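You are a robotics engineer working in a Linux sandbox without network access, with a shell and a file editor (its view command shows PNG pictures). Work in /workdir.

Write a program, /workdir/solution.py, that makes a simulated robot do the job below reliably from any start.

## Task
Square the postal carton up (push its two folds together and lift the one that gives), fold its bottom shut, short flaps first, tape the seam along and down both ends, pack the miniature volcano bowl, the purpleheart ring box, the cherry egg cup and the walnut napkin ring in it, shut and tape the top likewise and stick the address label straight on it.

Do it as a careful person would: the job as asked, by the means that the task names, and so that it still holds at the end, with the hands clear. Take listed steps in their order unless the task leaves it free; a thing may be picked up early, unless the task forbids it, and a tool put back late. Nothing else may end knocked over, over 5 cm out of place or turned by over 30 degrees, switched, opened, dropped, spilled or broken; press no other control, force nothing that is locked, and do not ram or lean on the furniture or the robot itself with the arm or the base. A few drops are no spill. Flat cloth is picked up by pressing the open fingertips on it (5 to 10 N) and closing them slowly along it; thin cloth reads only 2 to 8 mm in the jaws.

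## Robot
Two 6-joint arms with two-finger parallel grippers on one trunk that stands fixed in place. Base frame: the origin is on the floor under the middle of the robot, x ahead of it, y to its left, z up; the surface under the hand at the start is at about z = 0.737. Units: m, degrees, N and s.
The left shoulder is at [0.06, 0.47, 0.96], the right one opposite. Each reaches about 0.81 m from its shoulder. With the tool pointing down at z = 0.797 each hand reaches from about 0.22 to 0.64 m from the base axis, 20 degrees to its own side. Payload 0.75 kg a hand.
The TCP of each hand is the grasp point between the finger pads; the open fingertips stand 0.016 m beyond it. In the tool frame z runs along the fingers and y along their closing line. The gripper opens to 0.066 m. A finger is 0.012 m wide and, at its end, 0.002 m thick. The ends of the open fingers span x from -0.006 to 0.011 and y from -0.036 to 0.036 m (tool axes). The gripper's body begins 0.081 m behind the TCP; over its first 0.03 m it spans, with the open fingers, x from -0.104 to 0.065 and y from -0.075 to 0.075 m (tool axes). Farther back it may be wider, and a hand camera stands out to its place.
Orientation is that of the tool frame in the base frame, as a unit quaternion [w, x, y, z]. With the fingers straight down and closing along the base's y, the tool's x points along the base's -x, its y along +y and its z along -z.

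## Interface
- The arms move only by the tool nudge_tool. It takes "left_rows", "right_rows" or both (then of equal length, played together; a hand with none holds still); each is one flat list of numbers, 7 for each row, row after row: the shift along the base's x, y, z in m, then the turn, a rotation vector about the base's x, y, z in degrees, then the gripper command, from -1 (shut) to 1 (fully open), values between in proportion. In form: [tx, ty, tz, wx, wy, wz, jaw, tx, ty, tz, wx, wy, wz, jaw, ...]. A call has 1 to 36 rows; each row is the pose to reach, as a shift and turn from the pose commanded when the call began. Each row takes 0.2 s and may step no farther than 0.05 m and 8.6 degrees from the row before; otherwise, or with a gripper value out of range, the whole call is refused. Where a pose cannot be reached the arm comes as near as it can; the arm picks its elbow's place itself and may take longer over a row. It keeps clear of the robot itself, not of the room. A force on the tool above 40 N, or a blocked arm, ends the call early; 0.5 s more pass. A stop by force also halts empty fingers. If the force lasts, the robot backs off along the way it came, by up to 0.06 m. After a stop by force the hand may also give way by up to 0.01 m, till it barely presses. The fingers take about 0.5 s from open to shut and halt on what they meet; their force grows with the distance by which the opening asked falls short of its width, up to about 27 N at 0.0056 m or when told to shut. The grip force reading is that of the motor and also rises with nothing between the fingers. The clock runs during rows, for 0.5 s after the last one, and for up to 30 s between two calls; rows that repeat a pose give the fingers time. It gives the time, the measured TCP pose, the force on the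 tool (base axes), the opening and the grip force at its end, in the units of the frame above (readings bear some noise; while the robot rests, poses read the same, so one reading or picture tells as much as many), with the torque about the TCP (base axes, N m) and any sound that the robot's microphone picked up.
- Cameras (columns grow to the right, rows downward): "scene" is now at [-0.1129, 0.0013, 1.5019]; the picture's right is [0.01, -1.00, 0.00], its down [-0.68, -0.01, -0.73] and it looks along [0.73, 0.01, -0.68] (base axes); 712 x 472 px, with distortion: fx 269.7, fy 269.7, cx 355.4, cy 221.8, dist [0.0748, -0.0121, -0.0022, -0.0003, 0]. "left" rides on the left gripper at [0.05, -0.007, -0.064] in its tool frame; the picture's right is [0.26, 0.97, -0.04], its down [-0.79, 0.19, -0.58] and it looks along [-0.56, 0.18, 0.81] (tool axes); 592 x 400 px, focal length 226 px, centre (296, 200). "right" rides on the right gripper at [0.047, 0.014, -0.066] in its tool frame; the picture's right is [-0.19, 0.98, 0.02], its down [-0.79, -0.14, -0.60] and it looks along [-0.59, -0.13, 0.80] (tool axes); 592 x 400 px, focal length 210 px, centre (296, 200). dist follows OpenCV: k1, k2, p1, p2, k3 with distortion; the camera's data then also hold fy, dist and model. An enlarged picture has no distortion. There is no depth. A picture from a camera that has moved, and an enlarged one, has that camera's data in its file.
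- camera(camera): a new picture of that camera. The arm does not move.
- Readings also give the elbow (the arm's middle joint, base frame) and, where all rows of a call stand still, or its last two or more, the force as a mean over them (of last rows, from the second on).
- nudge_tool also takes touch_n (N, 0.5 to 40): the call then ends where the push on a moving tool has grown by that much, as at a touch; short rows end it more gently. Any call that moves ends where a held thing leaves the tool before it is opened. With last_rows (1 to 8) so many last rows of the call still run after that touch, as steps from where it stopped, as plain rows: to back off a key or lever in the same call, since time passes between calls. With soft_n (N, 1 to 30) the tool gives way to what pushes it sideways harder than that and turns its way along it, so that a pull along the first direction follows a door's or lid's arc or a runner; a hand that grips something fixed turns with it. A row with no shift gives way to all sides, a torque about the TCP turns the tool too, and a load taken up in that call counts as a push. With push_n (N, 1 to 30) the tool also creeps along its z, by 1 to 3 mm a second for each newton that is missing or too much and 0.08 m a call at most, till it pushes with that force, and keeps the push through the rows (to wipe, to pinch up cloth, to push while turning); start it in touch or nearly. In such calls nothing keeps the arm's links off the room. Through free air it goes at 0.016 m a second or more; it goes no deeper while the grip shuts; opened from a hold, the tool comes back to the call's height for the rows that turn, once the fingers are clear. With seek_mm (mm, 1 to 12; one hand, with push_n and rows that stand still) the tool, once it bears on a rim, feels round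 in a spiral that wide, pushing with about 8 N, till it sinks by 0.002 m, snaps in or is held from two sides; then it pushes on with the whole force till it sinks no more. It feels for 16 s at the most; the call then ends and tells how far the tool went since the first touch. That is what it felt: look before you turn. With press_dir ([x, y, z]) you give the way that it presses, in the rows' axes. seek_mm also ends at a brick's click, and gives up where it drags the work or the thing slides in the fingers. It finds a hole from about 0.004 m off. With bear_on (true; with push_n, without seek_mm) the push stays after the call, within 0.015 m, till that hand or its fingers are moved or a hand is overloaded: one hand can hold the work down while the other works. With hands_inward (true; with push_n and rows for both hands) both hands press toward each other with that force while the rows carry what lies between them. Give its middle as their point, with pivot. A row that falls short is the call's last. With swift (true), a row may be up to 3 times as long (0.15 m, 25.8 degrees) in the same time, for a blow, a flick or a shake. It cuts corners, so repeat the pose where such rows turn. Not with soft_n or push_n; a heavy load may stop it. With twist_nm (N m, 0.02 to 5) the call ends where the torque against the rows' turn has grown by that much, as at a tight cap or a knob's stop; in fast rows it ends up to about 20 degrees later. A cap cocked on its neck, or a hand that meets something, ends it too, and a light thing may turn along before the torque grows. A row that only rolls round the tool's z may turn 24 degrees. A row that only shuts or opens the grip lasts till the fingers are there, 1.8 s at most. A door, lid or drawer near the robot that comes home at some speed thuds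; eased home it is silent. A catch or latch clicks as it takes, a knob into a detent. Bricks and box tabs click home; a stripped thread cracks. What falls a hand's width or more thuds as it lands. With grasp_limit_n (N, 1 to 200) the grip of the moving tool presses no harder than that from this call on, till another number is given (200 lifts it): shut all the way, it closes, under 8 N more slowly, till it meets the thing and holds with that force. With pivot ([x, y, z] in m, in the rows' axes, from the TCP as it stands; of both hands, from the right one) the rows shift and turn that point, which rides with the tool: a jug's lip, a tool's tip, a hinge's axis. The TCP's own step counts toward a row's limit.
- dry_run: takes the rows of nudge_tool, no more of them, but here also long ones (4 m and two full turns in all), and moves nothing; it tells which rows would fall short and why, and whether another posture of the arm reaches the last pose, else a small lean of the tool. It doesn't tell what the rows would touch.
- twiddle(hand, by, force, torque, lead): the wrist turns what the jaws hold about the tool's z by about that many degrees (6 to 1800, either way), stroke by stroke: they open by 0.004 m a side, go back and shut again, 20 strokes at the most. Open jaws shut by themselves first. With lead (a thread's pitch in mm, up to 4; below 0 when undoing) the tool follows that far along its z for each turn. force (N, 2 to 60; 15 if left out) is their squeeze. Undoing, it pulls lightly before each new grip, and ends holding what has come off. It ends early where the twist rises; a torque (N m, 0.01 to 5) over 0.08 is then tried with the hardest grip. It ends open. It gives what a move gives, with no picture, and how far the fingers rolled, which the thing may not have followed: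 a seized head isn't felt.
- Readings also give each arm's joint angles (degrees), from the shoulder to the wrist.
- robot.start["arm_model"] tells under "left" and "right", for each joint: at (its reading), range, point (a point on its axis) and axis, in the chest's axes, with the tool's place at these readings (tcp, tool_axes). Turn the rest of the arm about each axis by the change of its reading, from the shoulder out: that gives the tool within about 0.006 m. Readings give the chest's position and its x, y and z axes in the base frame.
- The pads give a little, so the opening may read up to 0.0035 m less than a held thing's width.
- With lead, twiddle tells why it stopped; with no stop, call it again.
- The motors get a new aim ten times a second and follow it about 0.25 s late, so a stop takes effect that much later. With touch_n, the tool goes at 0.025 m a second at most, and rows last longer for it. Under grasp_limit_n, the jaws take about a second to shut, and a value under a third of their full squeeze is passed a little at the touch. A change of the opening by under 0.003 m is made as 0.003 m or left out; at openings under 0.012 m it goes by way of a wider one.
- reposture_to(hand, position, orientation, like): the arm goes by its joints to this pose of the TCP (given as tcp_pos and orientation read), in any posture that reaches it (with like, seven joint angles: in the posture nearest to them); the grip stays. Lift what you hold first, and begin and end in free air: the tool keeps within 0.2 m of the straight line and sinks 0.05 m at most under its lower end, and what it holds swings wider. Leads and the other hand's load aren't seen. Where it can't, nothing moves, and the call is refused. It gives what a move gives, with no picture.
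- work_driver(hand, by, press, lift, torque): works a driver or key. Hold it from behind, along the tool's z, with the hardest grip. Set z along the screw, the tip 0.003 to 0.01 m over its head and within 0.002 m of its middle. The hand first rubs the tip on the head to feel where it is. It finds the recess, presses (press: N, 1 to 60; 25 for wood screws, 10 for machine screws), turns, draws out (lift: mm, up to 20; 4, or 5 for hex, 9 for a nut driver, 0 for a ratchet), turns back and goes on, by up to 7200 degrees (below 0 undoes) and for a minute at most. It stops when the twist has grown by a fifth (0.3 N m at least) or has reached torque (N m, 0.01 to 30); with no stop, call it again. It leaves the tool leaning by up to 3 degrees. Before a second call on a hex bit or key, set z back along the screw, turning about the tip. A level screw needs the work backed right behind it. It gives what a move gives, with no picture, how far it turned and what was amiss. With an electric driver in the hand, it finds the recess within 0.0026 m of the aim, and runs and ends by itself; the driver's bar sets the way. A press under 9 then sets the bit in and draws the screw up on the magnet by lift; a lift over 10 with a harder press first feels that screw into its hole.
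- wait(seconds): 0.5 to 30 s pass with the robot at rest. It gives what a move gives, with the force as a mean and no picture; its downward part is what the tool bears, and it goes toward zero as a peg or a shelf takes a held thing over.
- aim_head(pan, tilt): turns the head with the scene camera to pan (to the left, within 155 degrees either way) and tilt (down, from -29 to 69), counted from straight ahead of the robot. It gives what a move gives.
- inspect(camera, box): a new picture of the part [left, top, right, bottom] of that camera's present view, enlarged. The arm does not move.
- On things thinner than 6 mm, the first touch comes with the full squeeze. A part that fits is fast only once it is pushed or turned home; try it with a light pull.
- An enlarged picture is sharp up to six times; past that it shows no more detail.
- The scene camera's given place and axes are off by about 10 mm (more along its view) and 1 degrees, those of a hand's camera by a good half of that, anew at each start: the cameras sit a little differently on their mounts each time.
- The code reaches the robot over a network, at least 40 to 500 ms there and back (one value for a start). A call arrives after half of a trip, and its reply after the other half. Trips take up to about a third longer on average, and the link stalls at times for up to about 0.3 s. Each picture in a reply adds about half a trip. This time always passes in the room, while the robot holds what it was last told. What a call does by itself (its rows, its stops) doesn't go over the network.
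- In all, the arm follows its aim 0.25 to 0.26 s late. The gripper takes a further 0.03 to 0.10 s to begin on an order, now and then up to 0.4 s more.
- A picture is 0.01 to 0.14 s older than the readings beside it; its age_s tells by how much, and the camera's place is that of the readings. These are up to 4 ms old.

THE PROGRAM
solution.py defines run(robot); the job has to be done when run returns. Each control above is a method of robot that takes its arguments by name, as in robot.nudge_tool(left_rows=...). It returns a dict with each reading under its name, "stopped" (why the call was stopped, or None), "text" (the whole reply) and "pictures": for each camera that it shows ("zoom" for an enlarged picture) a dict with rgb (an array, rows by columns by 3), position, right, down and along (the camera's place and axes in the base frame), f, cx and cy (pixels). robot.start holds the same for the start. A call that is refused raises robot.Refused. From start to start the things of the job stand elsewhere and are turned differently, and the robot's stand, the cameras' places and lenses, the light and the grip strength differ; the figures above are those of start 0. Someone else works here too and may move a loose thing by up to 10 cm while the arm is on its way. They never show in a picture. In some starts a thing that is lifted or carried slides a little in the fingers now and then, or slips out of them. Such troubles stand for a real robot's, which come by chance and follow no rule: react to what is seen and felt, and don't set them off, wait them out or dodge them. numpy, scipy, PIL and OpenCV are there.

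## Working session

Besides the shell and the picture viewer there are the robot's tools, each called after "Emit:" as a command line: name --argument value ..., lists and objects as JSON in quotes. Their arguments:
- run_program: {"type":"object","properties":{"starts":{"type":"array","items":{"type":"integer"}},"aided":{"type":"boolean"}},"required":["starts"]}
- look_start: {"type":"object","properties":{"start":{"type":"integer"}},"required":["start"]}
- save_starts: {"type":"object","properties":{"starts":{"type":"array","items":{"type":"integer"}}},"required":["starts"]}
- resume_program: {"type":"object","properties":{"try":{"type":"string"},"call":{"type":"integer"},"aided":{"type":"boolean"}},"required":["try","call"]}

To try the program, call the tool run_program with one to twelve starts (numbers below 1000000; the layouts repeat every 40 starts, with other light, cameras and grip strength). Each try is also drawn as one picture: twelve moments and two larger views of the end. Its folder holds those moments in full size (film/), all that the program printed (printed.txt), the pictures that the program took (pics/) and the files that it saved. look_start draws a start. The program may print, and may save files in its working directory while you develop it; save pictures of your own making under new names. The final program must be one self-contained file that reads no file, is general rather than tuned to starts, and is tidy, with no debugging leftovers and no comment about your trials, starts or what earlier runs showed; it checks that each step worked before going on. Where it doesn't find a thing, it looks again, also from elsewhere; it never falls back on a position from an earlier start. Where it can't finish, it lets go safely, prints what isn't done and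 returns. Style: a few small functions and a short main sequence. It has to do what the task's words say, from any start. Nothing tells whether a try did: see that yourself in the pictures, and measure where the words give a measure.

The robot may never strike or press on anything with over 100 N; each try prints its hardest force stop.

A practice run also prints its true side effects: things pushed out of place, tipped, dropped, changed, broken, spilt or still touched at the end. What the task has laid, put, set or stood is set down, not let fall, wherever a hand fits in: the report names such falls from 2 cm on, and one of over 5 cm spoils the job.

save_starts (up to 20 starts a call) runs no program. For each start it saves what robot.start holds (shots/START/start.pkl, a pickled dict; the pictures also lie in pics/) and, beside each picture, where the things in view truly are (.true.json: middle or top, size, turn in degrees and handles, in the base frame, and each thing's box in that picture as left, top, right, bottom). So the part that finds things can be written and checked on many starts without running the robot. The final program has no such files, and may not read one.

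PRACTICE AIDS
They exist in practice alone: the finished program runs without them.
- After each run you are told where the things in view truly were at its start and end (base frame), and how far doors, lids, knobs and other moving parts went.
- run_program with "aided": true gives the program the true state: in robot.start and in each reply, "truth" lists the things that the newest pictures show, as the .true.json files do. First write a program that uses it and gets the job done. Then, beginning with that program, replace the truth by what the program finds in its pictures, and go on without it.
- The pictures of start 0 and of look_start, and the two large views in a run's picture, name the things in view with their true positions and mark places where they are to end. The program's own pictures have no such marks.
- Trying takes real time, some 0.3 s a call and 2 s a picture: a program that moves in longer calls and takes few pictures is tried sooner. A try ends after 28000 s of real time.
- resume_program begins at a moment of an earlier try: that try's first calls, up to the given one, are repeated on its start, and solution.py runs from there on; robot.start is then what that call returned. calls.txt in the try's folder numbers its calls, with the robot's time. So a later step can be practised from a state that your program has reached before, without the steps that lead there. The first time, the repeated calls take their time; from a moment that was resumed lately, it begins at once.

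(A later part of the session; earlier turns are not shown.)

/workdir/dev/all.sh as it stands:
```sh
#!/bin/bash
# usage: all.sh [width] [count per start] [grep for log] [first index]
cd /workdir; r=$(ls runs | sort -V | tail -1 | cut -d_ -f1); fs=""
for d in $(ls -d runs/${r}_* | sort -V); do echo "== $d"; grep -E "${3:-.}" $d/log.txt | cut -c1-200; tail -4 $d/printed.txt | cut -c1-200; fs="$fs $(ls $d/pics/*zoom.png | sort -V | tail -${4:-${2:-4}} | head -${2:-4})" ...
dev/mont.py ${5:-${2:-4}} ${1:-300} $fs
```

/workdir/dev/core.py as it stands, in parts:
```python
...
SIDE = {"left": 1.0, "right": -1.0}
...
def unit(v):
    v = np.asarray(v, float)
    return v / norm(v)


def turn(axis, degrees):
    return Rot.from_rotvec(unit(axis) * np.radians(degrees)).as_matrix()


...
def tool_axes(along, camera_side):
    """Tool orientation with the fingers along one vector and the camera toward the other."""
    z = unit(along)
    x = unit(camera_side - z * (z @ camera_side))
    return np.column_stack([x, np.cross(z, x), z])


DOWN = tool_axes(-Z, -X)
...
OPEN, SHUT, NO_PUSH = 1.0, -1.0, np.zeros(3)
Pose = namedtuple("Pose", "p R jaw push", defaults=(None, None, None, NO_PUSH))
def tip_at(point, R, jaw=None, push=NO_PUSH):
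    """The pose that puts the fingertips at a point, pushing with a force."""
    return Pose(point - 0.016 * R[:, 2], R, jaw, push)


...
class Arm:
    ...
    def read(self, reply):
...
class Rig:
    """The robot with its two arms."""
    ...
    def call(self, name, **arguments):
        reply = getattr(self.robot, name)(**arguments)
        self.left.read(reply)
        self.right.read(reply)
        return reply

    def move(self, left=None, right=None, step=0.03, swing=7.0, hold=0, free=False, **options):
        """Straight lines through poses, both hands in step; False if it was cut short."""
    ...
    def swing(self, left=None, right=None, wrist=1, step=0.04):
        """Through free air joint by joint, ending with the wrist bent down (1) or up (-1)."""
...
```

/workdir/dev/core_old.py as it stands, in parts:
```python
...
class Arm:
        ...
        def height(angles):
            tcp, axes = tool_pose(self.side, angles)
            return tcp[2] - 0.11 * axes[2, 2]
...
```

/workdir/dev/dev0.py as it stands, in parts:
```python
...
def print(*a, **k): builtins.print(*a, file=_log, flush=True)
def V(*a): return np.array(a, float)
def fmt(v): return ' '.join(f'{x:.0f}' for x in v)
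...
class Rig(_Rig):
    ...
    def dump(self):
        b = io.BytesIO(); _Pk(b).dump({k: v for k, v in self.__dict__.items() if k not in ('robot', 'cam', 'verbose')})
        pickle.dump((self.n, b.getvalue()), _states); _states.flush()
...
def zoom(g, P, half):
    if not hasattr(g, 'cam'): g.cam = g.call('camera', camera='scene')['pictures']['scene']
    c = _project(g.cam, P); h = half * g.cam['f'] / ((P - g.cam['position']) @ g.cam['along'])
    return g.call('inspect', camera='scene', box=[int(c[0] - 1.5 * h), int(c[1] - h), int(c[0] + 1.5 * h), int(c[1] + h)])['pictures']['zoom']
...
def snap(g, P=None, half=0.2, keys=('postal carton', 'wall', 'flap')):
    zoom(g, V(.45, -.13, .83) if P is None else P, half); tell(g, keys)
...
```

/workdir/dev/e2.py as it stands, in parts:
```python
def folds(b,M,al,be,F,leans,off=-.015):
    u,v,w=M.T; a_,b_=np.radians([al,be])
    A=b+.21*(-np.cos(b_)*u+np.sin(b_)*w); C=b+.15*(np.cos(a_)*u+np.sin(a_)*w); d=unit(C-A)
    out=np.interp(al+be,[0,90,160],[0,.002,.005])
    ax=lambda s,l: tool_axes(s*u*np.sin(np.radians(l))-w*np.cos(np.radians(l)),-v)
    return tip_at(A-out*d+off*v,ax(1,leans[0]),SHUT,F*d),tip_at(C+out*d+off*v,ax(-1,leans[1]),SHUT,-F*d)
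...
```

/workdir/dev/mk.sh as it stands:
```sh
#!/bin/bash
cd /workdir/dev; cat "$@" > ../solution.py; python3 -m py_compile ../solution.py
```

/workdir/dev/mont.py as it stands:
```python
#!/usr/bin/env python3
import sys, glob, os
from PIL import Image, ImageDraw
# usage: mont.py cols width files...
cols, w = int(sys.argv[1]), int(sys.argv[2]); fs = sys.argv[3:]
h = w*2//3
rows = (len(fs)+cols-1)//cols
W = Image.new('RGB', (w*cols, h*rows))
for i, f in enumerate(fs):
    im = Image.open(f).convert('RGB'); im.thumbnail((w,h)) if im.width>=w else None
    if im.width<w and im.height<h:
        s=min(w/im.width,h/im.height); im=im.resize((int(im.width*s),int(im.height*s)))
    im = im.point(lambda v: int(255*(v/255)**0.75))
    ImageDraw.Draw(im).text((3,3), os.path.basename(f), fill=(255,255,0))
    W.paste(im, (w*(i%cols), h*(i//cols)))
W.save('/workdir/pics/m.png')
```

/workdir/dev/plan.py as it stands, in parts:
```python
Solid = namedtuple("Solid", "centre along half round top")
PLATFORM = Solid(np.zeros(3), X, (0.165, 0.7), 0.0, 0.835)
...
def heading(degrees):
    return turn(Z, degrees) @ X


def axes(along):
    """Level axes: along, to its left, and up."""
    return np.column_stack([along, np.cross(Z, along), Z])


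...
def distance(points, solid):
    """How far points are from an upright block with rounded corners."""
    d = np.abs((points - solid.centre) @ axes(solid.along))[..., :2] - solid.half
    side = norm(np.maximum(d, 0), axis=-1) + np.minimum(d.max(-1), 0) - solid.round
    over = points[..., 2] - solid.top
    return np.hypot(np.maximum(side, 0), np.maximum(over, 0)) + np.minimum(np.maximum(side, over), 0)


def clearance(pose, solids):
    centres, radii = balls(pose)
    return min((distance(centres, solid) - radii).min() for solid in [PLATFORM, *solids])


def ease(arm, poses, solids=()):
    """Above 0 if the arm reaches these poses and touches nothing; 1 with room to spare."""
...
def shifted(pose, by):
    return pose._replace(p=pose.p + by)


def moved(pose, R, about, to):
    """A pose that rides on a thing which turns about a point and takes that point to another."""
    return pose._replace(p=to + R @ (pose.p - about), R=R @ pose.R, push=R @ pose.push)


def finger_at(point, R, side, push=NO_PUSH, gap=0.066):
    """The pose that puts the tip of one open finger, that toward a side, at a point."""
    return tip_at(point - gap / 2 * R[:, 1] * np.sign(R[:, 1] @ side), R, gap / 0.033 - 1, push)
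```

```bash
cd /workdir/dev
cat > steps.py <<'E'


LONG, SHORT, WALL, FLAP, BOARD = 0.21, 0.15, 0.101, 0.075, 0.004
BENCH, SEAM = np.array([0.40, -0.125, 0]), -20
Tube = namedtuple("Tube", "fold yaw angle")


def both(g, pairs, **options):
    return g.move(*map(list, zip(*pairs)), **options)


def bearing(v):
    return np.degrees(np.arctan2(v[1], v[0]))


def slope(u, degrees):
    """The direction that rises from a level one by so many degrees."""
    return np.cos(np.radians(degrees)) * u + np.sin(np.radians(degrees)) * Z


def grips(item):
    """Poses in which the open fingers stand on either side of an item, each with its lean."""
    yaws = range(0, 360, 15) if item.half[0] == 0 else (-15, 0, 15, 165, 180, 195)
    point = item.centre + max(0.007, (item.top - item.centre[2]) * 0.35) * Z
    return [(tip_at(point, turn(Z, bearing(item.along) + yaw) @ turn(Y, lean) @ DOWN, OPEN), abs(lean))
            for yaw in yaws for lean in range(-45, 46, 15)]


def above(pose, height=0.08):
    return shifted(pose, height * Z)._replace(push=NO_PUSH)


def pick(g, arm, grip):
    g.swing(**{arm.side: above(grip)})
    g.move(**{arm.side: above(grip, 0.04)}, free=True)
    g.move(**{arm.side: [grip, grip._replace(jaw=SHUT)]}, step=0.012, hold=3, grasp_limit_n=15)
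    held = arm.gap > 0.025
    g.move(**{arm.side: above(grip)._replace(jaw=SHUT if held else OPEN)}, step=0.015)
    return held and arm.gap > 0.025


def put(g, arm, pose):
    g.move(**{arm.side: above(pose, 0.025)._replace(jaw=SHUT)}, step=0.02, free=True)
    g.move(**{arm.side: [pose._replace(jaw=SHUT), pose]}, step=0.008, hold=3, grasp_limit_n=200)
    g.move(**{arm.side: above(pose)}, step=0.015)


def set_aside(g, item, spots, solids):
    """Take an item to the nearest good one of these spots on the table."""
    def score(arm, pose):
        return min(ease(arm, [pose, above(pose)], solids), 0.7)
    arm, grip, _ = max(((arm, *grip) for arm in (g.left, g.right) for grip in grips(item)),
                       key=lambda c: score(*c[:2]) - c[2] / 150 + 0.1 * SIDE[c[0].side])
    spot, yaw = max(product(spots, range(-90, 91, 30)), key=lambda c: score(arm, moved(grip, turn(Z, c[1]), item.centre, c[0]))
                    - norm(c[0] - item.centre) - abs(c[1]) / 1000)
    place = moved(grip, turn(Z, yaw), item.centre, spot)
    print('aside', item.centre, spot, score(arm, grip), score(arm, place))
    if pick(g, arm, grip):
        g.swing(**{arm.side: above(place)._replace(jaw=SHUT)})
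        put(g, arm, place)


def footprint(tube):
    u = heading(tube.yaw)
    return Solid(tube.fold + (LONG + SHORT) / 2 * u, u, ((LONG + SHORT) / 2, WALL / 2 + FLAP), 0.0, tube.fold[2] + 0.013)


def slide_way(tube, to, count=6):
    """The flat carton on its way to another place; it shifts early and turns late."""
    a, b = footprint(tube), footprint(to)
    yaws = [(t, tube.yaw + t * t * (to.yaw - tube.yaw)) for t in np.linspace(0, 1, count)]
    return [Tube(a.centre + t * (2 - t) * (b.centre - a.centre) - a.half[0] * heading(yaw), yaw, tube.angle) for t, yaw in yaws]


def on_top(tube, force=0.0, up=0.0):
    """Fingertips on top of the flat carton, toward its two folds."""
    u = heading(tube.yaw)
    return (tip_at(tube.fold + 0.05 * u + (0.012 + up) * Z, tool_axes(slope(heading(-65), -35), -Z), -0.4, -force * Z),
            tip_at(tube.fold + 0.24 * u + (0.014 + up) * Z, tool_axes(-Z, heading(-150)), -0.4, -force * Z))


def slide(g, tube, to):
    g.swing(*on_top(tube, up=0.08))
    both(g, [on_top(tube, up=0.02)], free=True)
    both(g, [on_top(t, 3) for t in slide_way(tube, to, 9)], step=0.008)
    both(g, [on_top(to), on_top(to, up=0.08)])


def on_folds(tube, force=0.0, out=0.0, up=0.0, down=0.0):
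    """The corner of one left finger in the left fold, the flanks of the right fingers on the right fold.

    The table sets that corner to the crease's height. Past square, the left fold rises."""
    u, v, _ = axes(heading(tube.yaw)).T
    foot = tube.fold + LONG * u + up * Z
    left, right = foot + LONG * slope(-u, max(tube.angle - 90, 0)), foot + SHORT * slope(u, min(tube.angle, 90))
    way, t = unit(right - left), np.interp(tube.angle, (20, 70), (0, 1))
    R = turn(Z, 29 * max(0, 1 - 1.5 * t)) @ turn(v, -16 - 28 * t * t) @ turn(u, -26 * (1 - t * t)) @ tool_axes(-Z, -u)
    return (finger_at(left - (0.008 + out) * u + (0.002 + 0.003 * t) * Z, R, v, (0.5 + t / 2) * force * way - down * Z),
            tip_at(right + (0.008 + 0.002 * t + out) * u - (0.004 + 0.008 * t) * Z, turn(v, 12 * t) @ tool_axes(-Z, u), 0.3, -force * way))


def square_up(g, tube):
    """Push the folds together, lift the one that gives, and go so far that the walls spring back to square."""
    def at(angle, *arguments, **more):
        return on_folds(tube._replace(angle=angle), *arguments, **more)
    g.swing(*on_folds(tube, out=0.008, up=0.08))
    both(g, [on_folds(tube, out=0.008, up=0.02)], free=True)
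    left, right = on_folds(tube, out=0.008)
    both(g, [(left, right), (on_folds(tube, down=2)[0], right), on_folds(tube, 8, down=2)], step=0.008)
    both(g, [at(angle, force, down=2) for angle, force in ((8, 14), (10, 27), (18, 20), (30, 11)) if angle > tube.angle], step=0.008)
    errs(g); look(g)
    both(g, [at(angle, force, down=2 * (angle < 95)) for angle, force in ((42, 7), (55, 5), (70, 4), (80, 4), (90, 4)) if angle > tube.angle], step=0.01, swing=5)
    errs(g); look(g)
    both(g, [at(angle, 4) for angle in (102, 114, 126, 140)], step=0.01, swing=5)
    g.call("wait", seconds=12)
    errs(g); look(g)
    both(g, [at(angle, 3) for angle in (126, 114, 102)] + [at(90), at(88, out=0.02)], step=0.012)


def squaring_place(g, tube, fixed, items):
    """The place for squaring that the hands reach well and that asks for the least moving about."""
    def score(to):
        hands = [on_folds(to, out=0.008), on_folds(to._replace(angle=90), out=0.02), on_folds(to._replace(angle=140))]
        room = min(ease(arm, poses, fixed) for arm, poses in zip((g.left, g.right), zip(*hands)))
        if room < 0:
            return room - 9
        gaps = [min(gap(footprint(t), solid) for solid in [PLATFORM, *fixed]) for t in slide_way(tube, to)]
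        return (min(room, 0.8) + 50 * min(0, min(gaps) - min(gaps[0], 0.015)) - 0.15 * sum(hinders(item, tube, to) for item in items)
                - 0.1 * (to is not tube) - norm(to.fold - tube.fold) - abs(to.yaw - tube.yaw) / 500 - abs(to.yaw + 80) / 300)
    return max([tube] + [Tube(np.array([x - 0.18 * heading(yaw)[0], y, tube.fold[2]]), yaw, tube.angle)
                         for x in np.arange(0.38, 0.47, 0.02) for y in np.arange(-0.08, 0.13, 0.02) for yaw in range(-100, -49, 10)
                         if x - 0.18 * heading(yaw)[0] > 0.3], key=score)


def hinders(item, tube, to):
    """Whether an item stands in the way of sliding the carton to a place and squaring it there."""
    hands = [on_folds(to._replace(angle=angle), out=out)[0] for angle, out in ((2, 0.008), (90, 0.025))]
    return (min(clearance(pose, [item]) for pose in hands) < 0.005
            or to is not tube and min(gap(item, footprint(t)) for t in slide_way(tube, to)[1:]) < 0.008)


def bench_place(table, fixed):
    """Where the carton stands for folding, taping and packing."""
    places = [Solid(BENCH + [x, y, table], heading(SEAM), (LONG / 2 + BOARD, SHORT / 2 + BOARD), 0.0, table + WALL + FLAP)
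              for x in (0, -0.01, -0.02) for y in np.arange(-0.04, 0.05, 0.01)]
    return max(places, key=lambda place: 2 * min(0.035, *(gap(place, solid) for solid in fixed)) - norm((place.centre - BENCH)[:2]))


def on_walls(centre, M, half, leans, force=0.0, out=0.0, cameras=(1, 1)):
    """Open fingers on two opposite walls; M holds the squeeze's way, the fingers' line and what is across both."""
    return [tip_at(centre - s * (half + out) * M[:, 0], turn(M[:, 1], s * lean) @ tool_axes(s * M[:, 0], camera * M[:, 2]), OPEN, s * force * M[:, 0])
            for s, lean, camera in zip((1, -1), leans, cameras)]


def stand_up(g, tube, bench):
    """Stand the squared carton on its top flaps at the bench place."""
    u = heading(tube.yaw)
    start, end = tube.fold + LONG / 2 * u + SHORT / 2 * slope(u, tube.angle) + BOARD * Z, bench.centre + (FLAP + WALL / 2) * Z

    def hands(t, up=0.0, force=0.0, out=0.0):
        M = axes(heading(tube.yaw + t * t * (SEAM - tube.yaw))) @ turn(X, -90 * min(1, 1.4 * t))
        return on_walls(start + t * (end - start) + up * Z - 0.012 * M[:, 1], M, 0.113,
                        (45 + 12 * t * t, 45 - 95 * t), force, out, (-1, -1))
    both(g, [hands(0, out=0.025)], free=True)
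    both(g, [hands(0), hands(0, 0, 3.5)], step=0.008)
    both(g, [hands(0, 0.04, 3.5)] + [hands(t, np.interp(t, (0, 0.3, 1), (0.06, 0.085, 0.05)), 3.5) for t in np.linspace(0.125, 1, 8)]
         + [hands(1, -0.003, 3.5)], step=0.012, swing=5)
    errs(g); look(g)
    both(g, [hands(1, out=0.025)], step=0.008)
    both(g, [hands(1, 0.16, out=0.03)])
E
cat >> plan.py <<'E'


def gap(a, b):
    """The level gap from the outline of one block to another block."""
    edge = np.linspace(-1, 1, 13)
    outline = np.array([(*p, 0) for t in edge for s in (-1, 1) for p in ((t, s), (s, t))]) * [*a.half, 0]
    return distance(a.centre + outline @ axes(a.along).T, b._replace(top=9)).min() - a.round
E
cat > true.py <<'E'
ITEMS=('miniature volcano bowl','purpleheart ring box','cherry egg cup','walnut napkin ring')
def solids_of(truth,T):
    out={}
    for n,t in truth.items():
        if 'size' not in t or 'centre' not in t or 'postal' in n or n in('duster',): continue
        c=V(*t['centre'][:2],T); a=heading(t.get('yaw',0)); top=t['foot_top_z'][1]; M=axes(a); s=t['size']
        if 'gun' in n:
            out['handle']=Solid(c+M@V(-.089,-.017,0),a,(.064,.011),0,T+.044); out['roll']=Solid(c+M@V(.038,.009,0),a,(0,0),.053,top); out['roller']=Solid(c+M@V(.12,-.04,0),a,(.02,.01),.012,top)
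        elif any(k in n for k in('ring','cup')): out[n]=Solid(c,a,(0,0),s[0]/2,top)
        elif 'bowl' in n: out[n]=Solid(c,a,((s[0]-s[1])/2,0),s[1]/2,top)
        else: out[n]=Solid(c,a,(s[0]/2,s[1]/2 if 'leaflet' not in n else .03),0,top)
    return out
def split(g):
    S=solids_of(g.truth,g.T); return [s for n,s in S.items() if n not in ITEMS],{n:S[n] for n in ITEMS}
def survey(g):
    g.call('aim_head', pan=-10, tilt=52)
    g.swing(Pose(V(.25,.5,1.1),DOWN),Pose(V(.25,-.62,1.1),DOWN))
    zoom(g,V(.45,-.15,.75),.2); c=V(*g.truth['postal carton']['centre']); y=(c[1]+.1)*Y
    for P,h in ((V(.4,.12,.75),.12),(V(.55,.2,.75),.14),(V(.5,-.46,.75),.1),(V(.65,-.1,.75),.1)): zoom(g,P+y,h)
    zoom(g,V(*g.truth['address label']['centre']),.05); zoom(g,c,.1)
    g.T=g.truth['postal carton']['foot_top_z'][0]
    pickle.dump(g.truth,open('truth.pkl','wb'))
def errs(g): print('     ',[(fmt((a.p-a.goal.p)*1000))+' F '+fmt(a.force) for a in (g.left,g.right)])
def look(g,keys=('postal','left wall')): snap(g,V(.42,-.15,.85),.19,keys)
def mock(g): return type(g.robot).__name__=='Mock'
def see_tube(g,expect=None):
    look(g)
    if mock(g) and expect: return expect
    t=g.truth['postal carton']; w=max((g.truth[k] for k in('left wall','right wall','back wall') if k in g.truth),key=lambda w:w['n'],default=dict(now=2,name=''))
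    r=Tube(V(*t['centre'][:2],g.T)-.105*heading(t['yaw']),t['yaw'],180-w['now'] if 'back' in w['name'] else w['now'])
    assert not expect or r.angle>expect.angle-15,r
    return r
def run(robot):
    try: main(Rig(robot))
    except Exception: print(traceback.format_exc()[-500:])
E
cat > e4.py <<'E'
def stage_a(g):
    g.verbose=False; survey(g); fixed,items=split(g); tube=see_tube(g)
    to=squaring_place(g,tube,fixed,items.values()); g.bench=bench=bench_place(g.T,fixed); print('place',tube,to,bench.centre)
    g.swing(Pose(V(.4,.1,.95),DOWN),Pose(V(.4,-.3,.95),DOWN))
    bad=lambda i: hinders(i,tube,to) or gap(i,bench)<.03
    for n,item in items.items():
        if bad(item):
            others=fixed+[s for k,s in items.items() if k!=n]
            spots=[p for p in (V(x,y,g.T) for x in np.arange(.3,.51,.02) for y in np.arange(0,.31,.02)) if min(distance(p,s._replace(top=9)) for s in others+[footprint(tube)])>.045 and not bad(item._replace(centre=p,round=.035))]
            set_aside(g,item,spots,others+[footprint(tube)]); g.swing(Pose(V(.3,.3,1.0),DOWN),Pose(V(.4,-.3,.95),DOWN)); zoom(g,V(.4,.12,.75),.12); items[n]=split(g)[1][n]
    if to is not tube: slide(g,tube,to); tube=see_tube(g,to)
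    square_up(g,tube)
    stand_up(g,see_tube(g,to._replace(angle=88)),bench); look(g)
def main(g): stage_a(g)
E
./mk.sh core.py plan.py dev0.py true.py steps.py e4.py; for s in 1 2 3 4 5 6 7 8 11 13 15 18 25 26 29; do echo == $s; python3 mock.py $s | grep -v done | head -4; grep -E 'place|aside|Error|Failed' /tmp/log.txt | sed -e 's/array//g' -e 's/Tube//g' -e 's/, angle=2[.0]*//g'; done
```

```text
== 1
  !! limit 19 left 32 sing 2 45 38 0 93 -72 -17 60
  !! limit 24 left 41 sing 1 44 29 0 96 38 50 -34
place (fold=([0.4398, 0.0323, 0.742 ]), yaw=-71.0) (fold=([0.3687, 0.06  , 0.742 ]), yaw=-80) [ 0.4   -0.125  0.742]
aside [0.323 0.156 0.742] [0.44  0.18  0.742] 0.7 0.7
== 2
  !! limit 41 left 38 sing 3 50 32 0 110 -38 -20 28
  !! limit 46 left 38 sing 2 40 32 0 93 37 57 -46
place (fold=([0.3838, 0.0546, 0.732 ]), yaw=-85.0) (fold=([0.38 , 0.08 , 0.732]), yaw=-90) [ 0.4   -0.125  0.732]
aside [0.38  0.093 0.732] [0.44  0.2   0.732] 0.5255293884768178 -9.0
aside [0.287 0.197 0.732] [0.4   0.24  0.732] 0.7 0.7
aside [0.319 0.107 0.732] [0.42  0.22  0.732] 0.7 0.7
aside [0.352 0.182 0.732] [0.4   0.22  0.732] 0.7 0.7
== 3
  !! limit 19 left 23 sing 7 58 47 0 75 66 7 -70
  !! limit 20 left 15 sing 6 58 55 0 74 118 7 -123
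  !! limit 21 left 8 sing 7 58 51 0 88 158 14 -162
  !! limit 22 left 13 sing 7 58 40 0 90 132 7 -136
place (fold=([ 0.3961, -0.0771,  0.742 ]), yaw=-74.0) (fold=([ 0.38 , -0.04 ,  0.742]), yaw=-90) [ 0.4   -0.125  0.742]
aside [ 0.384 -0.013  0.742] [0.48  0.1   0.742] 0.7 0.7
== 4
  !! limit 21 left 30 sing 0 62 40 0 90 -28 -6 26
  !! limit 22 left 22 sing 9 62 48 0 89 -13 -12 11
  !! limit 24 left 17 sing 5 60 43 0 85 -62 -5 59
  !! limit 26 left 20 sing 0 51 50 0 57 31 66 -25
place (fold=([ 0.3545, -0.0521,  0.741 ]), yaw=-87.0) (fold=([ 0.38 , -0.06 ,  0.741]), yaw=-90) [ 0.4   -0.125  0.741]
aside [ 0.312 -0.008  0.741] [0.3   0.1   0.741] 0.7 0.7
== 5
  !! limit 21 left 40 sing 1 50 30 0 113 -36 -21 25
  !! limit 26 left 44 sing 0 42 24 0 107 41 46 -41
place (fold=([0.3653, 0.0654, 0.732 ]), yaw=-73.0) (fold=([0.3487, 0.1   , 0.732 ]), yaw=-80) [ 0.4   -0.125  0.732]
aside [0.402 0.139 0.732] [0.42  0.16  0.732] 0.7 0.7
== 6
place (fold=([ 0.4882, -0.0204,  0.742 ]), yaw=-95.0) (fold=([0.38 , 0.   , 0.742]), yaw=-90) [ 0.4   -0.125  0.742]
aside [0.394 0.03  0.742] [0.44  0.18  0.742] 0.7 0.7
aside [0.481 0.003 0.742] [0.48  0.18  0.742] 0.6845244730922075 0.7
== 7
  !! limit 15 left 11 sing 9 61 57 0 76 156 9 -159
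  !! limit 16 left 13 sing 3 61 46 0 79 93 3 -95
  !! limit 18 left 16 sing 9 52 54 0 49 30 68 -22
place (fold=([ 0.4458, -0.0226,  0.735 ]), yaw=-75.0) (fold=([ 0.38 , -0.08 ,  0.735]), yaw=-90) [ 0.4   -0.125  0.735]
== 8
  !! limit 13 left 36 sing 0 52 34 0 102 -45 -15 36
  !! limit 18 left 38 sing 3 49 32 0 91 37 48 -28
place (fold=([0.3735, 0.0199, 0.739 ]), yaw=-60.0) (fold=([0.3487, 0.02  , 0.739 ]), yaw=-80) [ 0.4   -0.125  0.739]
== 11
place (fold=([ 0.5366, -0.003 ,  0.74  ]), yaw=-111.0) (fold=([0.44, 0.02, 0.74]), yaw=-90) [ 0.4   -0.125  0.74 ]
aside [ 0.321 -0.002  0.74 ] [0.3  0.08 0.74] 0.7 0.7
aside [0.47 0.09 0.74] [0.48 0.14 0.74] 0.7 0.7
== 13
  !! limit 13 left 32 sing 2 58 38 0 95 -36 -10 32
  !! limit 18 left 27 sing 2 48 43 0 70 33 62 -31
place (fold=([ 0.3773, -0.0253,  0.738 ]), yaw=-94.0) (fold=([ 0.38 , -0.02 ,  0.738]), yaw=-90) [ 0.4   -0.125  0.738]
== 15
  !! limit 33 left 22 sing 4 68 48 0 74 -37 4 38
  !! limit 34 left 15 sing 2 68 55 0 73 -144 4 145
  !! limit 35 left -5 sing 4 58 41 0 113 -12 -29 7
  !! limit 38 left 42 sing 2 52 24 0 104 39 38 -20
place (fold=([ 0.2814, -0.1732,  0.741 ]), yaw=5.0) (fold=([0.3184, 0.04  , 0.741 ]), yaw=-70) [ 0.4   -0.125  0.741]
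aside [0.399 0.034 0.741] [0.32  0.22  0.741] 0.7 0.7
aside [0.311 0.004 0.741] [0.32  0.22  0.741] 0.7 0.6967714554350927
aside [0.308 0.147 0.741] [0.3   0.18  0.741] 0.7 0.7
== 18
  !! limit 19 left 34 sing 3 48 36 0 97 -63 -16 52
  !! limit 24 left 27 sing 1 39 43 0 69 33 67 -38
place (fold=([0.4496, 0.026 , 0.744 ]), yaw=-111.0) (fold=([0.44 , 0.04 , 0.744]), yaw=-90) [ 0.4   -0.125  0.744]
aside [0.454 0.081 0.744] [0.34  0.18  0.744] 0.7 0.7
== 25
  !! limit 13 left 40 sing 0 46 23 0 123 -40 -25 26
  !! limit 18 left 37 sing 1 41 33 0 87 35 55 -33
place (fold=([0.3628, 0.1144, 0.748 ]), yaw=-80.0) (fold=([0.4087, 0.06  , 0.748 ]), yaw=-80) [ 0.4   -0.125  0.748]
== 26
  !! limit 25 left 22 sing 4 62 48 0 74 43 4 -45
  !! limit 26 left 15 sing 3 62 55 0 73 140 4 -142
  !! limit 27 left 12 sing 5 61 56 0 77 155 8 -158
  !! limit 28 left 14 sing 3 61 46 0 79 82 3 -84
place (fold=([ 0.3848, -0.0958,  0.741 ]), yaw=-97.0) (fold=([ 0.38 , -0.08 ,  0.741]), yaw=-90) [ 0.4   -0.125  0.741]
aside [ 0.455 -0.019  0.741] [0.46  0.02  0.741] 0.7 0.7
aside [0.306 0.032 0.741] [0.3   0.18  0.741] 0.7 0.7
== 29
  !! limit 25 left 23 sing 1 64 47 0 78 59 1 -59
  !! limit 26 left 16 sing 3 64 54 0 76 -7 -6 6
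  !! limit 27 left 13 sing 6 61 57 0 76 -24 -9 21
  !! limit 28 left 13 sing 3 61 46 0 79 -87 -3 85
place (fold=([ 0.3353, -0.1011,  0.735 ]), yaw=-66.0) (fold=([ 0.38 , -0.08 ,  0.735]), yaw=-90) [ 0.4   -0.125  0.735]
aside [ 0.302 -0.039  0.735] [0.3   0.14  0.735] 0.7 0.7
aside [0.426 0.004 0.735] [0.3   0.12  0.735] 0.7 0.7
```

```bash
cd /workdir/dev; python3 - <<'E'
import re
s=open('steps.py').read()
a=s.index('def set_aside'); b=s.index('def footprint')
s=s[:a]+'''def set_aside(g, item, spots, solids):
    """With the left hand, take an item to the nearest good one of these spots on the table."""
    def score(pose):
        return min(ease(g.left, [pose, above(pose)], solids), 0.7)
    grip, _ = max(grips(item), key=lambda c: score(c[0]) - c[1] / 150)
    place = max((moved(grip, turn(Z, yaw), item.centre, spot) for spot in spots for yaw in range(-90, 91, 30)),
                key=lambda pose: score(pose) - norm(pose.p - grip.p) - norm(pose.R - grip.R) / 30)
    print('aside', item.centre, place.p, score(grip), score(place))
    if pick(g, g.left, grip):
        g.swing(above(place)._replace(jaw=SHUT))
        put(g, g.left, place)


'''+s[b:]
a=s.index('def on_top'); b=s.index('def on_folds')
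s=s[:a]+'''def on_top(tube, left, force=0.0, up=0.0):
    """Fingertips on top of the flat carton, toward its two folds."""
    u = heading(tube.yaw)
    return (tip_at(tube.fold + 0.04 * u + (0.013 + up) * Z, tool_axes(left, -Z), -0.4, -force * Z),
            tip_at(tube.fold + 0.24 * u + (0.014 + up) * Z, tool_axes(-Z, heading(-150)), -0.4, -force * Z))


def slide(g, tube, to):
    """Press on the flat carton with both hands and slide it to another place."""
    way = slide_way(tube, to, 9)
    left = max((slope(heading(yaw), -pitch) for pitch in (75, 60, 45) for yaw in (-100, -85, -30, -15)),
               key=lambda left: ease(g.left, [on_top(t, left)[0] for t in way]))
    g.swing(*on_top(tube, left, up=0.08))
    both(g, [on_top(tube, left, up=0.02)], free=True)
    both(g, [on_top(t, left, 3) for t in way], step=0.008)
    both(g, [on_top(to, left), on_top(to, left, up=0.08)])


'''+s[b:]
s=s.replace("min(room, 0.8) + 50","min(room, 0.6) + 50")
open('steps.py','w').write(s)
E
cat > mk4.sh <<'E'
#!/bin/bash
# usage: mk4.sh file starts...
cd /workdir/dev; ./mk.sh core.py plan.py dev0.py true.py steps.py $1; shift
for s in "$@"; do echo == $s; python3 mock.py $s | grep -v done | head -${N:-4}; grep -E "${G:-place|aside}|Error|Failed" /tmp/log.txt | sed -e 's/array//g' -e 's/Tube//g' -e 's/, angle=2[.0]*//g'; done
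E
chmod +x mk4.sh; G=place ./mk4.sh e4.py 1 2 3 4 5 6 7 8 11 13 15 18 25 26 29
```

```text
== 1
place (fold=([0.4398, 0.0323, 0.742 ]), yaw=-71.0) (fold=([0.3687, 0.06  , 0.742 ]), yaw=-80) [ 0.4   -0.125  0.742]
== 2
place (fold=([0.3838, 0.0546, 0.732 ]), yaw=-85.0) (fold=([0.3487, 0.08  , 0.732 ]), yaw=-80) [ 0.4   -0.125  0.732]
== 3
place (fold=([ 0.3961, -0.0771,  0.742 ]), yaw=-74.0) (fold=([ 0.38 , -0.04 ,  0.742]), yaw=-90) [ 0.4   -0.125  0.742]
== 4
place (fold=([ 0.3545, -0.0521,  0.741 ]), yaw=-87.0) (fold=([ 0.3545, -0.0521,  0.741 ]), yaw=-87.0) [ 0.4   -0.125  0.741]
== 5
place (fold=([0.3653, 0.0654, 0.732 ]), yaw=-73.0) (fold=([0.3487, 0.1   , 0.732 ]), yaw=-80) [ 0.4   -0.125  0.732]
== 6
place (fold=([ 0.4882, -0.0204,  0.742 ]), yaw=-95.0) (fold=([0.3887, 0.    , 0.742 ]), yaw=-80) [ 0.4   -0.125  0.742]
== 7
place (fold=([ 0.4458, -0.0226,  0.735 ]), yaw=-75.0) (fold=([ 0.38 , -0.08 ,  0.735]), yaw=-90) [ 0.4   -0.125  0.735]
== 8
place (fold=([0.3735, 0.0199, 0.739 ]), yaw=-60.0) (fold=([0.3487, 0.02  , 0.739 ]), yaw=-80) [ 0.4   -0.125  0.739]
== 11
place (fold=([ 0.5366, -0.003 ,  0.74  ]), yaw=-111.0) (fold=([0.3487, 0.02  , 0.74  ]), yaw=-80) [ 0.4   -0.125  0.74 ]
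== 13
place (fold=([ 0.3773, -0.0253,  0.738 ]), yaw=-94.0) (fold=([ 0.38 , -0.02 ,  0.738]), yaw=-90) [ 0.4   -0.125  0.738]
== 15
  !! limit 45 left 9 sing 7 61 20 0 102 23 16 -29
  !! limit 48 left 5 sing 7 59 32 0 126 160 23 -170
  !! limit 52 left 12 sing 10 62 43 0 108 163 62 -82
place (fold=([ 0.2814, -0.1732,  0.741 ]), yaw=5.0) (fold=([0.3184, 0.04  , 0.741 ]), yaw=-70) [ 0.4   -0.125  0.741]
== 18
place (fold=([0.4496, 0.026 , 0.744 ]), yaw=-111.0) (fold=([0.44 , 0.04 , 0.744]), yaw=-90) [ 0.4   -0.125  0.744]
== 25
place (fold=([0.3628, 0.1144, 0.748 ]), yaw=-80.0) (fold=([0.4087, 0.06  , 0.748 ]), yaw=-80) [ 0.4   -0.125  0.748]
== 26
place (fold=([ 0.3848, -0.0958,  0.741 ]), yaw=-97.0) (fold=([ 0.38 , -0.08 ,  0.741]), yaw=-90) [ 0.4   -0.125  0.741]
== 29
place (fold=([ 0.3353, -0.1011,  0.735 ]), yaw=-66.0) (fold=([ 0.38 , -0.08 ,  0.735]), yaw=-90) [ 0.4   -0.125  0.735]
```

Emit:
run_program --starts '[1,4,7]' --aided true

```text
start 1: the program ran to its end; ended at 63 s after 33 calls; force stops 2, the hardest at 44 N; side effects: the hand isn't clear of pk ring; picture: runs/048_start1/film.png
truly, at the start (base frame, m): postal carton middle [0.474, -0.067, 0.744], turned -71.0 degrees; miniature volcano bowl middle [0.301, 0.241, 0.752], turned -43.0 degrees; postal carton inside top [0.432, -0.081, 0.821], turned -71.0 degrees; purpleheart ring box middle [0.323, 0.156, 0.764], turned -64.0 degrees; cherry egg cup middle [0.391, 0.23, 0.762], turned -84.0 degrees; walnut napkin ring middle [0.425, 0.111, 0.758], turned -93.0 degrees; address label middle [0.564, 0.174, 0.818], turned -98.0 degrees; postal carton left bottom flap middle [0.384, -0.066, 0.751], turned to 0.0 degrees (shut 90.0, open 0.0); postal carton front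 bottom flap middle [0.39, -0.096, 0.744], turned to 0.0 degrees (shut 90.0, open 0.0); postal carton left wall middle [0.464, -0.038, 0.751], turned to 2.0 degrees (shut 90.0, open 0.0); postal carton back bottom flap middle [0.44, -0.237, 0.753], turned to 0.0 degrees (shut 90.0, open 0.0); jaw screw middle [0.352, 0.354, 0.776], turned 170.0 degrees; jaw screw middle [0.397, 0.346, 0.776], turned 170.0 degrees; postal carton back wall middle [0.523, -0.208, 0.753], turned to 178.0 degrees (shut 90.0, open 0.0); postal carton left top flap middle [0.544, -0.01, 0.751], turned to 0.0 degrees (shut 90.0, open 0.0); red hex key middle [0.541, 0.32, 0.799], turned -100.0 degrees
truly, at the end (base frame, m): postal carton middle [0.455, -0.129, 0.744], turned -70.0 degrees; miniature volcano bowl middle [0.301, 0.241, 0.752], turned -43.0 degrees; postal carton inside top [0.413, -0.144, 0.821], turned -70.0 degrees; purpleheart ring box middle [0.323, 0.156, 0.764], turned -64.0 degrees; cherry egg cup middle [0.391, 0.23, 0.762], turned -84.0 degrees; walnut napkin ring middle [0.425, 0.111, 0.758], turned -93.0 degrees; address label middle [0.564, 0.174, 0.818], turned -98.0 degrees; postal carton left wall middle [0.444, -0.101, 0.751], turned to 2.0 degrees (shut 90.0, open 0.0); postal carton back wall middle [0.506, -0.27, 0.753], turned to 178.0 degrees (shut 90.0, open 0.0); postal carton left bottom flap middle [0.365, -0.13, 0.751], turned to 0.0 degrees (shut 90.0, open 0.0); postal carton left top flap middle [0.524, -0.072, 0.751], turned to 0.0 degrees (shut 90.0, open 0.0); postal carton back bottom flap middle [0.423, -0.3, 0.753], turned to 0.5 degrees (shut 90.0, open 0.0); postal carton back top flap middle [0.589, -0.239, 0.753], turned to -0.0 degrees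 (shut 90.0, open 0.0); postal carton front bottom flap middle [0.371, -0.159, 0.744], turned to 0.0 degrees (shut 90.0, open 0.0); postal carton front top flap middle [0.538, -0.098, 0.744], turned to 0.0 degrees (shut 90.0, open 0.0); red tape gun middle [0.501, -0.445, 0.771], turned -15.0 degrees
truly, parts that move: postal carton left bottom flap turns from 90 (shut) to 0 (open) degrees: 0 at the start, 0 to 0 on the way, 0 at the end; postal carton front bottom flap turns from 90 (shut) to 0 (open) degrees: 0 at the start, 0 to 0 on the way, 0 at the end; postal carton left wall turns from 90 (shut) to 0 (open) degrees: 2 at the start, 2 to 2 on the way, 2 at the end; postal carton back bottom flap turns from 90 (shut) to 0 (open) degrees: 0 at the start, 0 to 0.5 on the way, 0.5 at the end; postal carton back wall turns from 90 (shut) to 0 (open) degrees: 178 at the start, 178 to 178 on the way, 178 at the end; postal carton left top flap turns from 90 (shut) to 0 (open) degrees: 0 at the start, 0 to 0 on the way, 0 at the end; postal carton right bottom flap turns from 90 (shut) to 0 (open) degrees: -0 at the start, -0.1 to -0 on the way, -0.1 at the end; postal carton back top flap turns from 90 (shut) to 0 (open) degrees: 0 at the start, 0 to 0 on the way, -0 at the end

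start 4: the program ran to its end; ended at 108 s after 44 calls; force stops 0; side effects: none; picture: runs/048_start4/film.png
truly, at the start (base frame, m): postal carton middle [0.36, -0.157, 0.742], turned -87.0 degrees; miniature volcano bowl middle [0.427, 0.125, 0.752], turned -98.0 degrees; postal carton inside top [0.316, -0.159, 0.819], turned -87.0 degrees; purpleheart ring box middle [0.455, 0.048, 0.762], turned -19.0 degrees; cherry egg cup middle [0.503, 0.149, 0.759], turned 61.0 degrees; walnut napkin ring middle [0.312, -0.008, 0.757], turned 141.0 degrees; address label middle [0.61, 0.07, 0.816], turned -100.0 degrees; jaw screw middle [0.39, 0.246, 0.775], turned -177.0 degrees; jaw screw middle [0.436, 0.248, 0.775], turned -177.0 degrees; jaw screw middle [0.482, 0.251, 0.775], turned -177.0 degrees; screw rack middle [0.482, 0.251, 0.759], turned -87.0 degrees; jaw screw middle [0.528, 0.254, 0.775], turned -177.0 degrees; postal carton left bottom flap middle [0.274, -0.132, 0.749], turned to 0.0 degrees (shut 90.0, open 0.0); red hex key middle [0.581, 0.257, 0.798], turned -87.0 degrees; postal carton left wall middle [0.358, -0.127, 0.749], turned to 2.0 degrees (shut 90.0, open 0.0); postal carton front bottom flap middle [0.271, -0.162, 0.742], turned to 0.0 degrees (shut 90.0, open 0.0)
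truly, at the end (base frame, m): postal carton middle [0.379, -0.15, 0.742], turned -58.0 degrees; miniature volcano bowl middle [0.427, 0.125, 0.752], turned -98.0 degrees; purpleheart ring box middle [0.455, 0.048, 0.762], turned -19.0 degrees; cherry egg cup middle [0.503, 0.149, 0.759], turned 61.0 degrees; walnut napkin ring middle [0.324, 0.14, 0.757], turned 141.0 degrees; address label middle [0.61, 0.07, 0.816], turned -100.0 degrees; postal carton back top flap middle [0.469, -0.128, 0.892], turned to 1.5 degrees (shut 90.0, open 0.0); postal carton back wall middle [0.394, -0.175, 0.893], turned to 101.1 degrees (shut 90.0, open 0.0); postal carton back bottom flap middle [0.318, -0.222, 0.893], turned to 0.0 degrees (shut 90.0, open 0.0); postal carton left bottom flap middle [0.258, -0.117, 0.818], turned to 0.0 degrees (shut 90.0, open 0.0); postal carton left wall middle [0.33, -0.072, 0.818], turned to 78.9 degrees (shut 90.0, open 0.0); postal carton right top flap middle [0.515, -0.209, 0.817], turned to -1.4 degrees (shut 90.0, open 0.0); postal carton left top flap middle [0.402, -0.027, 0.818], turned to -0.0 degrees (shut 90.0, open 0.0); postal carton right bottom flap middle [0.37, -0.298, 0.817], turned to -0.0 degrees (shut 90.0, open 0.0); postal carton front bottom flap middle [0.303, -0.197, 0.743], turned to 0.1 degrees (shut 90.0, open 0.0); postal carton front top flap middle [0.454, -0.103, 0.743], turned to 1.1 degrees (shut 90.0, open 0.0)
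truly, parts that move: postal carton left bottom flap turns from 90 (shut) to 0 (open) degrees: 0 at the start, 0 to 0 on the way, 0 at the end; postal carton left wall turns from 90 (shut) to 0 (open) degrees: 2 at the start, 2 to 135 on the way, 78.9 at the end; postal carton front bottom flap turns from 90 (shut) to 0 (open) degrees: 0 at the start, 0 to 0.1 on the way, 0.1 at the end; postal carton back wall turns from 90 (shut) to 0 (open) degrees: 178 at the start, 45 to 178 on the way, 101.1 at the end; postal carton back top flap turns from 90 (shut) to 0 (open) degrees: 0 at the start, 0 to 4.2 on the way, 1.5 at the end; postal carton back bottom flap turns from 90 (shut) to 0 (open) degrees: 0 at the start, 0 to 0 on the way, 0 at the end; postal carton front top flap turns from 90 (shut) to 0 (open) degrees: 0 at the start, 0 to 1.1 on the way, 1.1 at the end; postal carton left top flap turns from 90 (shut) to 0 (open) degrees: 0 at the start, 0 to 0 on the way, -0 at the end

start 7: the program ran to its end; ended at 71 s after 31 calls; force stops 0; side effects: the hand isn't clear of pk ring; picture: runs/048_start7/film.png
truly, at the start (base frame, m): postal carton middle [0.473, -0.124, 0.737], turned -75.0 degrees; miniature volcano bowl middle [0.461, 0.034, 0.746], turned -83.0 degrees; postal carton inside top [0.43, -0.135, 0.814], turned -75.0 degrees; purpleheart ring box middle [0.295, 0.096, 0.756], turned -143.0 degrees; cherry egg cup middle [0.355, 0.146, 0.755], turned -115.0 degrees; walnut napkin ring middle [0.392, 0.043, 0.751], turned 124.0 degrees; address label middle [0.576, 0.11, 0.81], turned -76.0 degrees; jaw screw middle [0.359, 0.239, 0.769], turned -163.0 degrees; postal carton front bottom flap middle [0.387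, -0.146, 0.737], turned to 0.0 degrees (shut 90.0, open 0.0); postal carton back bottom flap middle [0.426, -0.291, 0.746], turned to 0.0 degrees (shut 90.0, open 0.0); postal carton left bottom flap middle [0.384, -0.116, 0.743], turned to 0.0 degrees (shut 90.0, open 0.0); jaw screw middle [0.403, 0.252, 0.769], turned -163.0 degrees; jaw screw middle [0.446, 0.266, 0.769], turned -163.0 degrees; postal carton back wall middle [0.512, -0.268, 0.746], turned to 178.0 degrees (shut 90.0, open 0.0); postal carton left wall middle [0.466, -0.094, 0.743], turned to 2.0 degrees (shut 90.0, open 0.0); screw rack middle [0.446, 0.266, 0.754], turned -73.0 degrees
truly, at the end (base frame, m): postal carton middle [0.404, -0.179, 0.737], turned -76.0 degrees; miniature volcano bowl middle [0.461, 0.034, 0.746], turned -83.0 degrees; postal carton inside top [0.361, -0.19, 0.814], turned -76.0 degrees; purpleheart ring box middle [0.295, 0.096, 0.756], turned -143.0 degrees; cherry egg cup middle [0.355, 0.146, 0.755], turned -115.0 degrees; walnut napkin ring middle [0.392, 0.043, 0.751], turned 124.0 degrees; address label middle [0.576, 0.11, 0.81], turned -76.0 degrees; postal carton left wall middle [0.397, -0.15, 0.743], turned to 2.0 degrees (shut 90.0, open 0.0); postal carton left bottom flap middle [0.314, -0.171, 0.743], turned to 0.0 degrees (shut 90.0, open 0.0); postal carton back wall middle [0.441, -0.325, 0.746], turned to 178.0 degrees (shut 90.0, open 0.0); postal carton front bottom flap middle [0.318, -0.201, 0.737], turned to 0.0 degrees (shut 90.0, open 0.0); postal carton left top flap middle [0.479, -0.129, 0.743], turned to -0.0 degrees (shut 90.0, open 0.0); postal carton back bottom flap middle [0.354, -0.346, 0.746], turned to 0.0 degrees (shut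 90.0, open 0.0); postal carton back top flap middle [0.527, -0.303, 0.746], turned to 0.1 degrees (shut 90.0, open 0.0); postal carton front top flap middle [0.49, -0.158, 0.737], turned to 0.4 degrees (shut 90.0, open 0.0); red tape gun middle [0.564, -0.488, 0.764], turned 58.0 degrees
truly, parts that move: postal carton front bottom flap turns from 90 (shut) to 0 (open) degrees: 0 at the start, 0 to 0 on the way, 0 at the end; postal carton back bottom flap turns from 90 (shut) to 0 (open) degrees: 0 at the start, 0 to 0 on the way, 0 at the end; postal carton left bottom flap turns from 90 (shut) to 0 (open) degrees: 0 at the start, 0 to 0 on the way, 0 at the end; postal carton back wall turns from 90 (shut) to 0 (open) degrees: 178 at the start, 174.7 to 178 on the way, 178 at the end; postal carton left wall turns from 90 (shut) to 0 (open) degrees: 2 at the start, 2 to 5.3 on the way, 2 at the end; postal carton right bottom flap turns from 90 (shut) to 0 (open) degrees: -0 at the start, -0 to -0 on the way, -0 at the end; postal carton back top flap turns from 90 (shut) to 0 (open) degrees: 0 at the start, 0 to 0.1 on the way, 0.1 at the end; postal carton left top flap turns from 90 (shut) to 0 (open) degrees: 0 at the start, 0 to 0 on the way, -0 at the end
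```

```bash
cd /workdir; dev/all.sh 260 6
```

```text
== runs/048_start1
  T 11 postal carton [0.474, -0.067, 0.744] yaw -71.0 tilt 0
place Tube(fold=array([0.4398, 0.0323, 0.742 ]), yaw=-71.0, angle=2.0) Tube(fold=array([ 0.4287, -0.02  ,  0.742 ]), yaw=-80, angle=2.0) [ 0.4   -0.125  0.742]
  T 17 lw:2 postal carton [0.465, -0.115, 0.744] yaw -77.0 tilt 0
  ! 19 ['stopped in row 3 (right hand): the force on the tool passed its limit at 40 N (the readings are from after the stop); the commanded pose is now the measured one']
  ! 22 ['stopped in row 7 (right hand): the force on the tool passed its limit at 44 N (the readings are from after the stop); the commanded pose is now the measured one']
      ['-11 -12 6 F -6 4 3', '-12 38 -4 F 0 1 -3']
  T 26 lw:2 postal carton [0.455, -0.129, 0.744] yaw -70.0 tilt 0
      ['1 -7 6 F 3 -4 -4', '-6 10 -3 F -6 -3 -0']
  T 28 lw:2 postal carton [0.455, -0.129, 0.744] yaw -70.0 tilt 0
      ['-3 -2 -2 F -6 6 0', '-4 13 -0 F 0 -0 -1']
  T 31 lw:2 postal carton [0.455, -0.129, 0.744] yaw -70.0 tilt 0
  T 33 lw:2 postal carton [0.455, -0.129, 0.744] yaw -70.0 tilt 0
  ~~~~^^^^^^^^^^^^
  File "solution.py", line 605, in main
    def main(g): stage_a(g)
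                 ~~~~~~~^^^
  File "solution.py", line 604, in stage_a
    stand_up(g,see_tube(g,to._replace(angle=88)),bench); look(g)
               ~~~~~~~~^^^^^^^^^^^^^^^^^^^^^^^^^
  File "solution.py", line 415, in see_tube
    assert not expect or r.angle>expect.angle-15,r
           ^^^^^^^^^^^^^^^^^^^^^^^^^^^^^^^^^^^^^
AssertionError: Tube(fold=array([ 0.4191, -0.0303,  0.742 ]), yaw=-70.0, angle=2.0)
== runs/048_start4
  T 11 postal carton [0.36, -0.157, 0.742] yaw -87.0 tilt 0
place Tube(fold=array([ 0.3545, -0.0521,  0.741 ]), yaw=-87.0, angle=2.0) Tube(fold=array([ 0.3545, -0.0521,  0.741 ]), yaw=-87.0, angle=2.0) [ 0.4   -0.125  0.741]
aside [ 0.312 -0.008  0.741] [0.32   0.14   0.7682] 0.7 0.7
      ['-4 -0 -1 F -8 13 2', '-3 9 -2 F 1 -6 -2']
  T 29 lw:28 postal carton [0.358, -0.151, 0.743] yaw -86.0 tilt 0
      ['1 -0 -1 F 4 -2 -5', '-2 4 1 F -3 -3 4']
  T 31 lw:89 postal carton [0.362, -0.151, 0.746] yaw -86.0 tilt 2
      ['2 3 -3 F -5 10 -0', '-1 2 0 F -1 -4 -1']
  T 34 lw:135 postal carton [0.364, -0.181, 0.825] yaw -85.0 tilt 51
  T 36 lw:86 postal carton [0.361, -0.152, 0.742] yaw -85.0 tilt 0
      ['27 -1 58 F -0 4 27', '10 -5 44 F -6 -9 29']
  T 41 lw:82 postal carton [0.378, -0.147, 0.746] yaw -63.0 tilt 4
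  T 44 lw:79 postal carton [0.379, -0.15, 0.742] yaw -58.0 tilt 0
== runs/048_start7
  T 11 postal carton [0.473, -0.124, 0.737] yaw -75.0 tilt 0
place Tube(fold=array([ 0.4458, -0.0226,  0.735 ]), yaw=-75.0, angle=2.0) Tube(fold=array([ 0.38 , -0.08 ,  0.735]), yaw=-90, angle=2.0) [ 0.4   -0.125  0.735]
  T 17 lw:2 postal carton [0.405, -0.178, 0.737] yaw -77.0 tilt 0
  ! 21 ['stopped in row 10 (right hand): the arm was blocked (hand on something outside); the commanded pose is now the measured one']
      ['0 0 0 F 2 -2 1', '-1 0 0 F -4 0 -1']
  T 24 lw:2 postal carton [0.405, -0.176, 0.737] yaw -77.0 tilt 0
      ['-4 -5 6 F 3 -4 -5', '-4 8 -1 F -2 -1 -2']
  T 26 lw:2 postal carton [0.404, -0.179, 0.737] yaw -76.0 tilt 0
      ['-4 -2 3 F -4 9 -1', '-3 12 1 F 2 1 -2']
  T 29 lw:2 postal carton [0.404, -0.179, 0.737] yaw -76.0 tilt 0
  T 31 lw:2 postal carton [0.404, -0.179, 0.737] yaw -76.0 tilt 0
  ~~~~^^^^^^^^^^^^
  File "solution.py", line 605, in main
    def main(g): stage_a(g)
                 ~~~~~~~^^^
  File "solution.py", line 604, in stage_a
    stand_up(g,see_tube(g,to._replace(angle=88)),bench); look(g)
               ~~~~~~~~^^^^^^^^^^^^^^^^^^^^^^^^^
  File "solution.py", line 415, in see_tube
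    assert not expect or r.angle>expect.angle-15,r
           ^^^^^^^^^^^^^^^^^^^^^^^^^^^^^^^^^^^^^
AssertionError: Tube(fold=array([ 0.3786, -0.0771,  0.735 ]), yaw=-76.0, angle=2.0)
```

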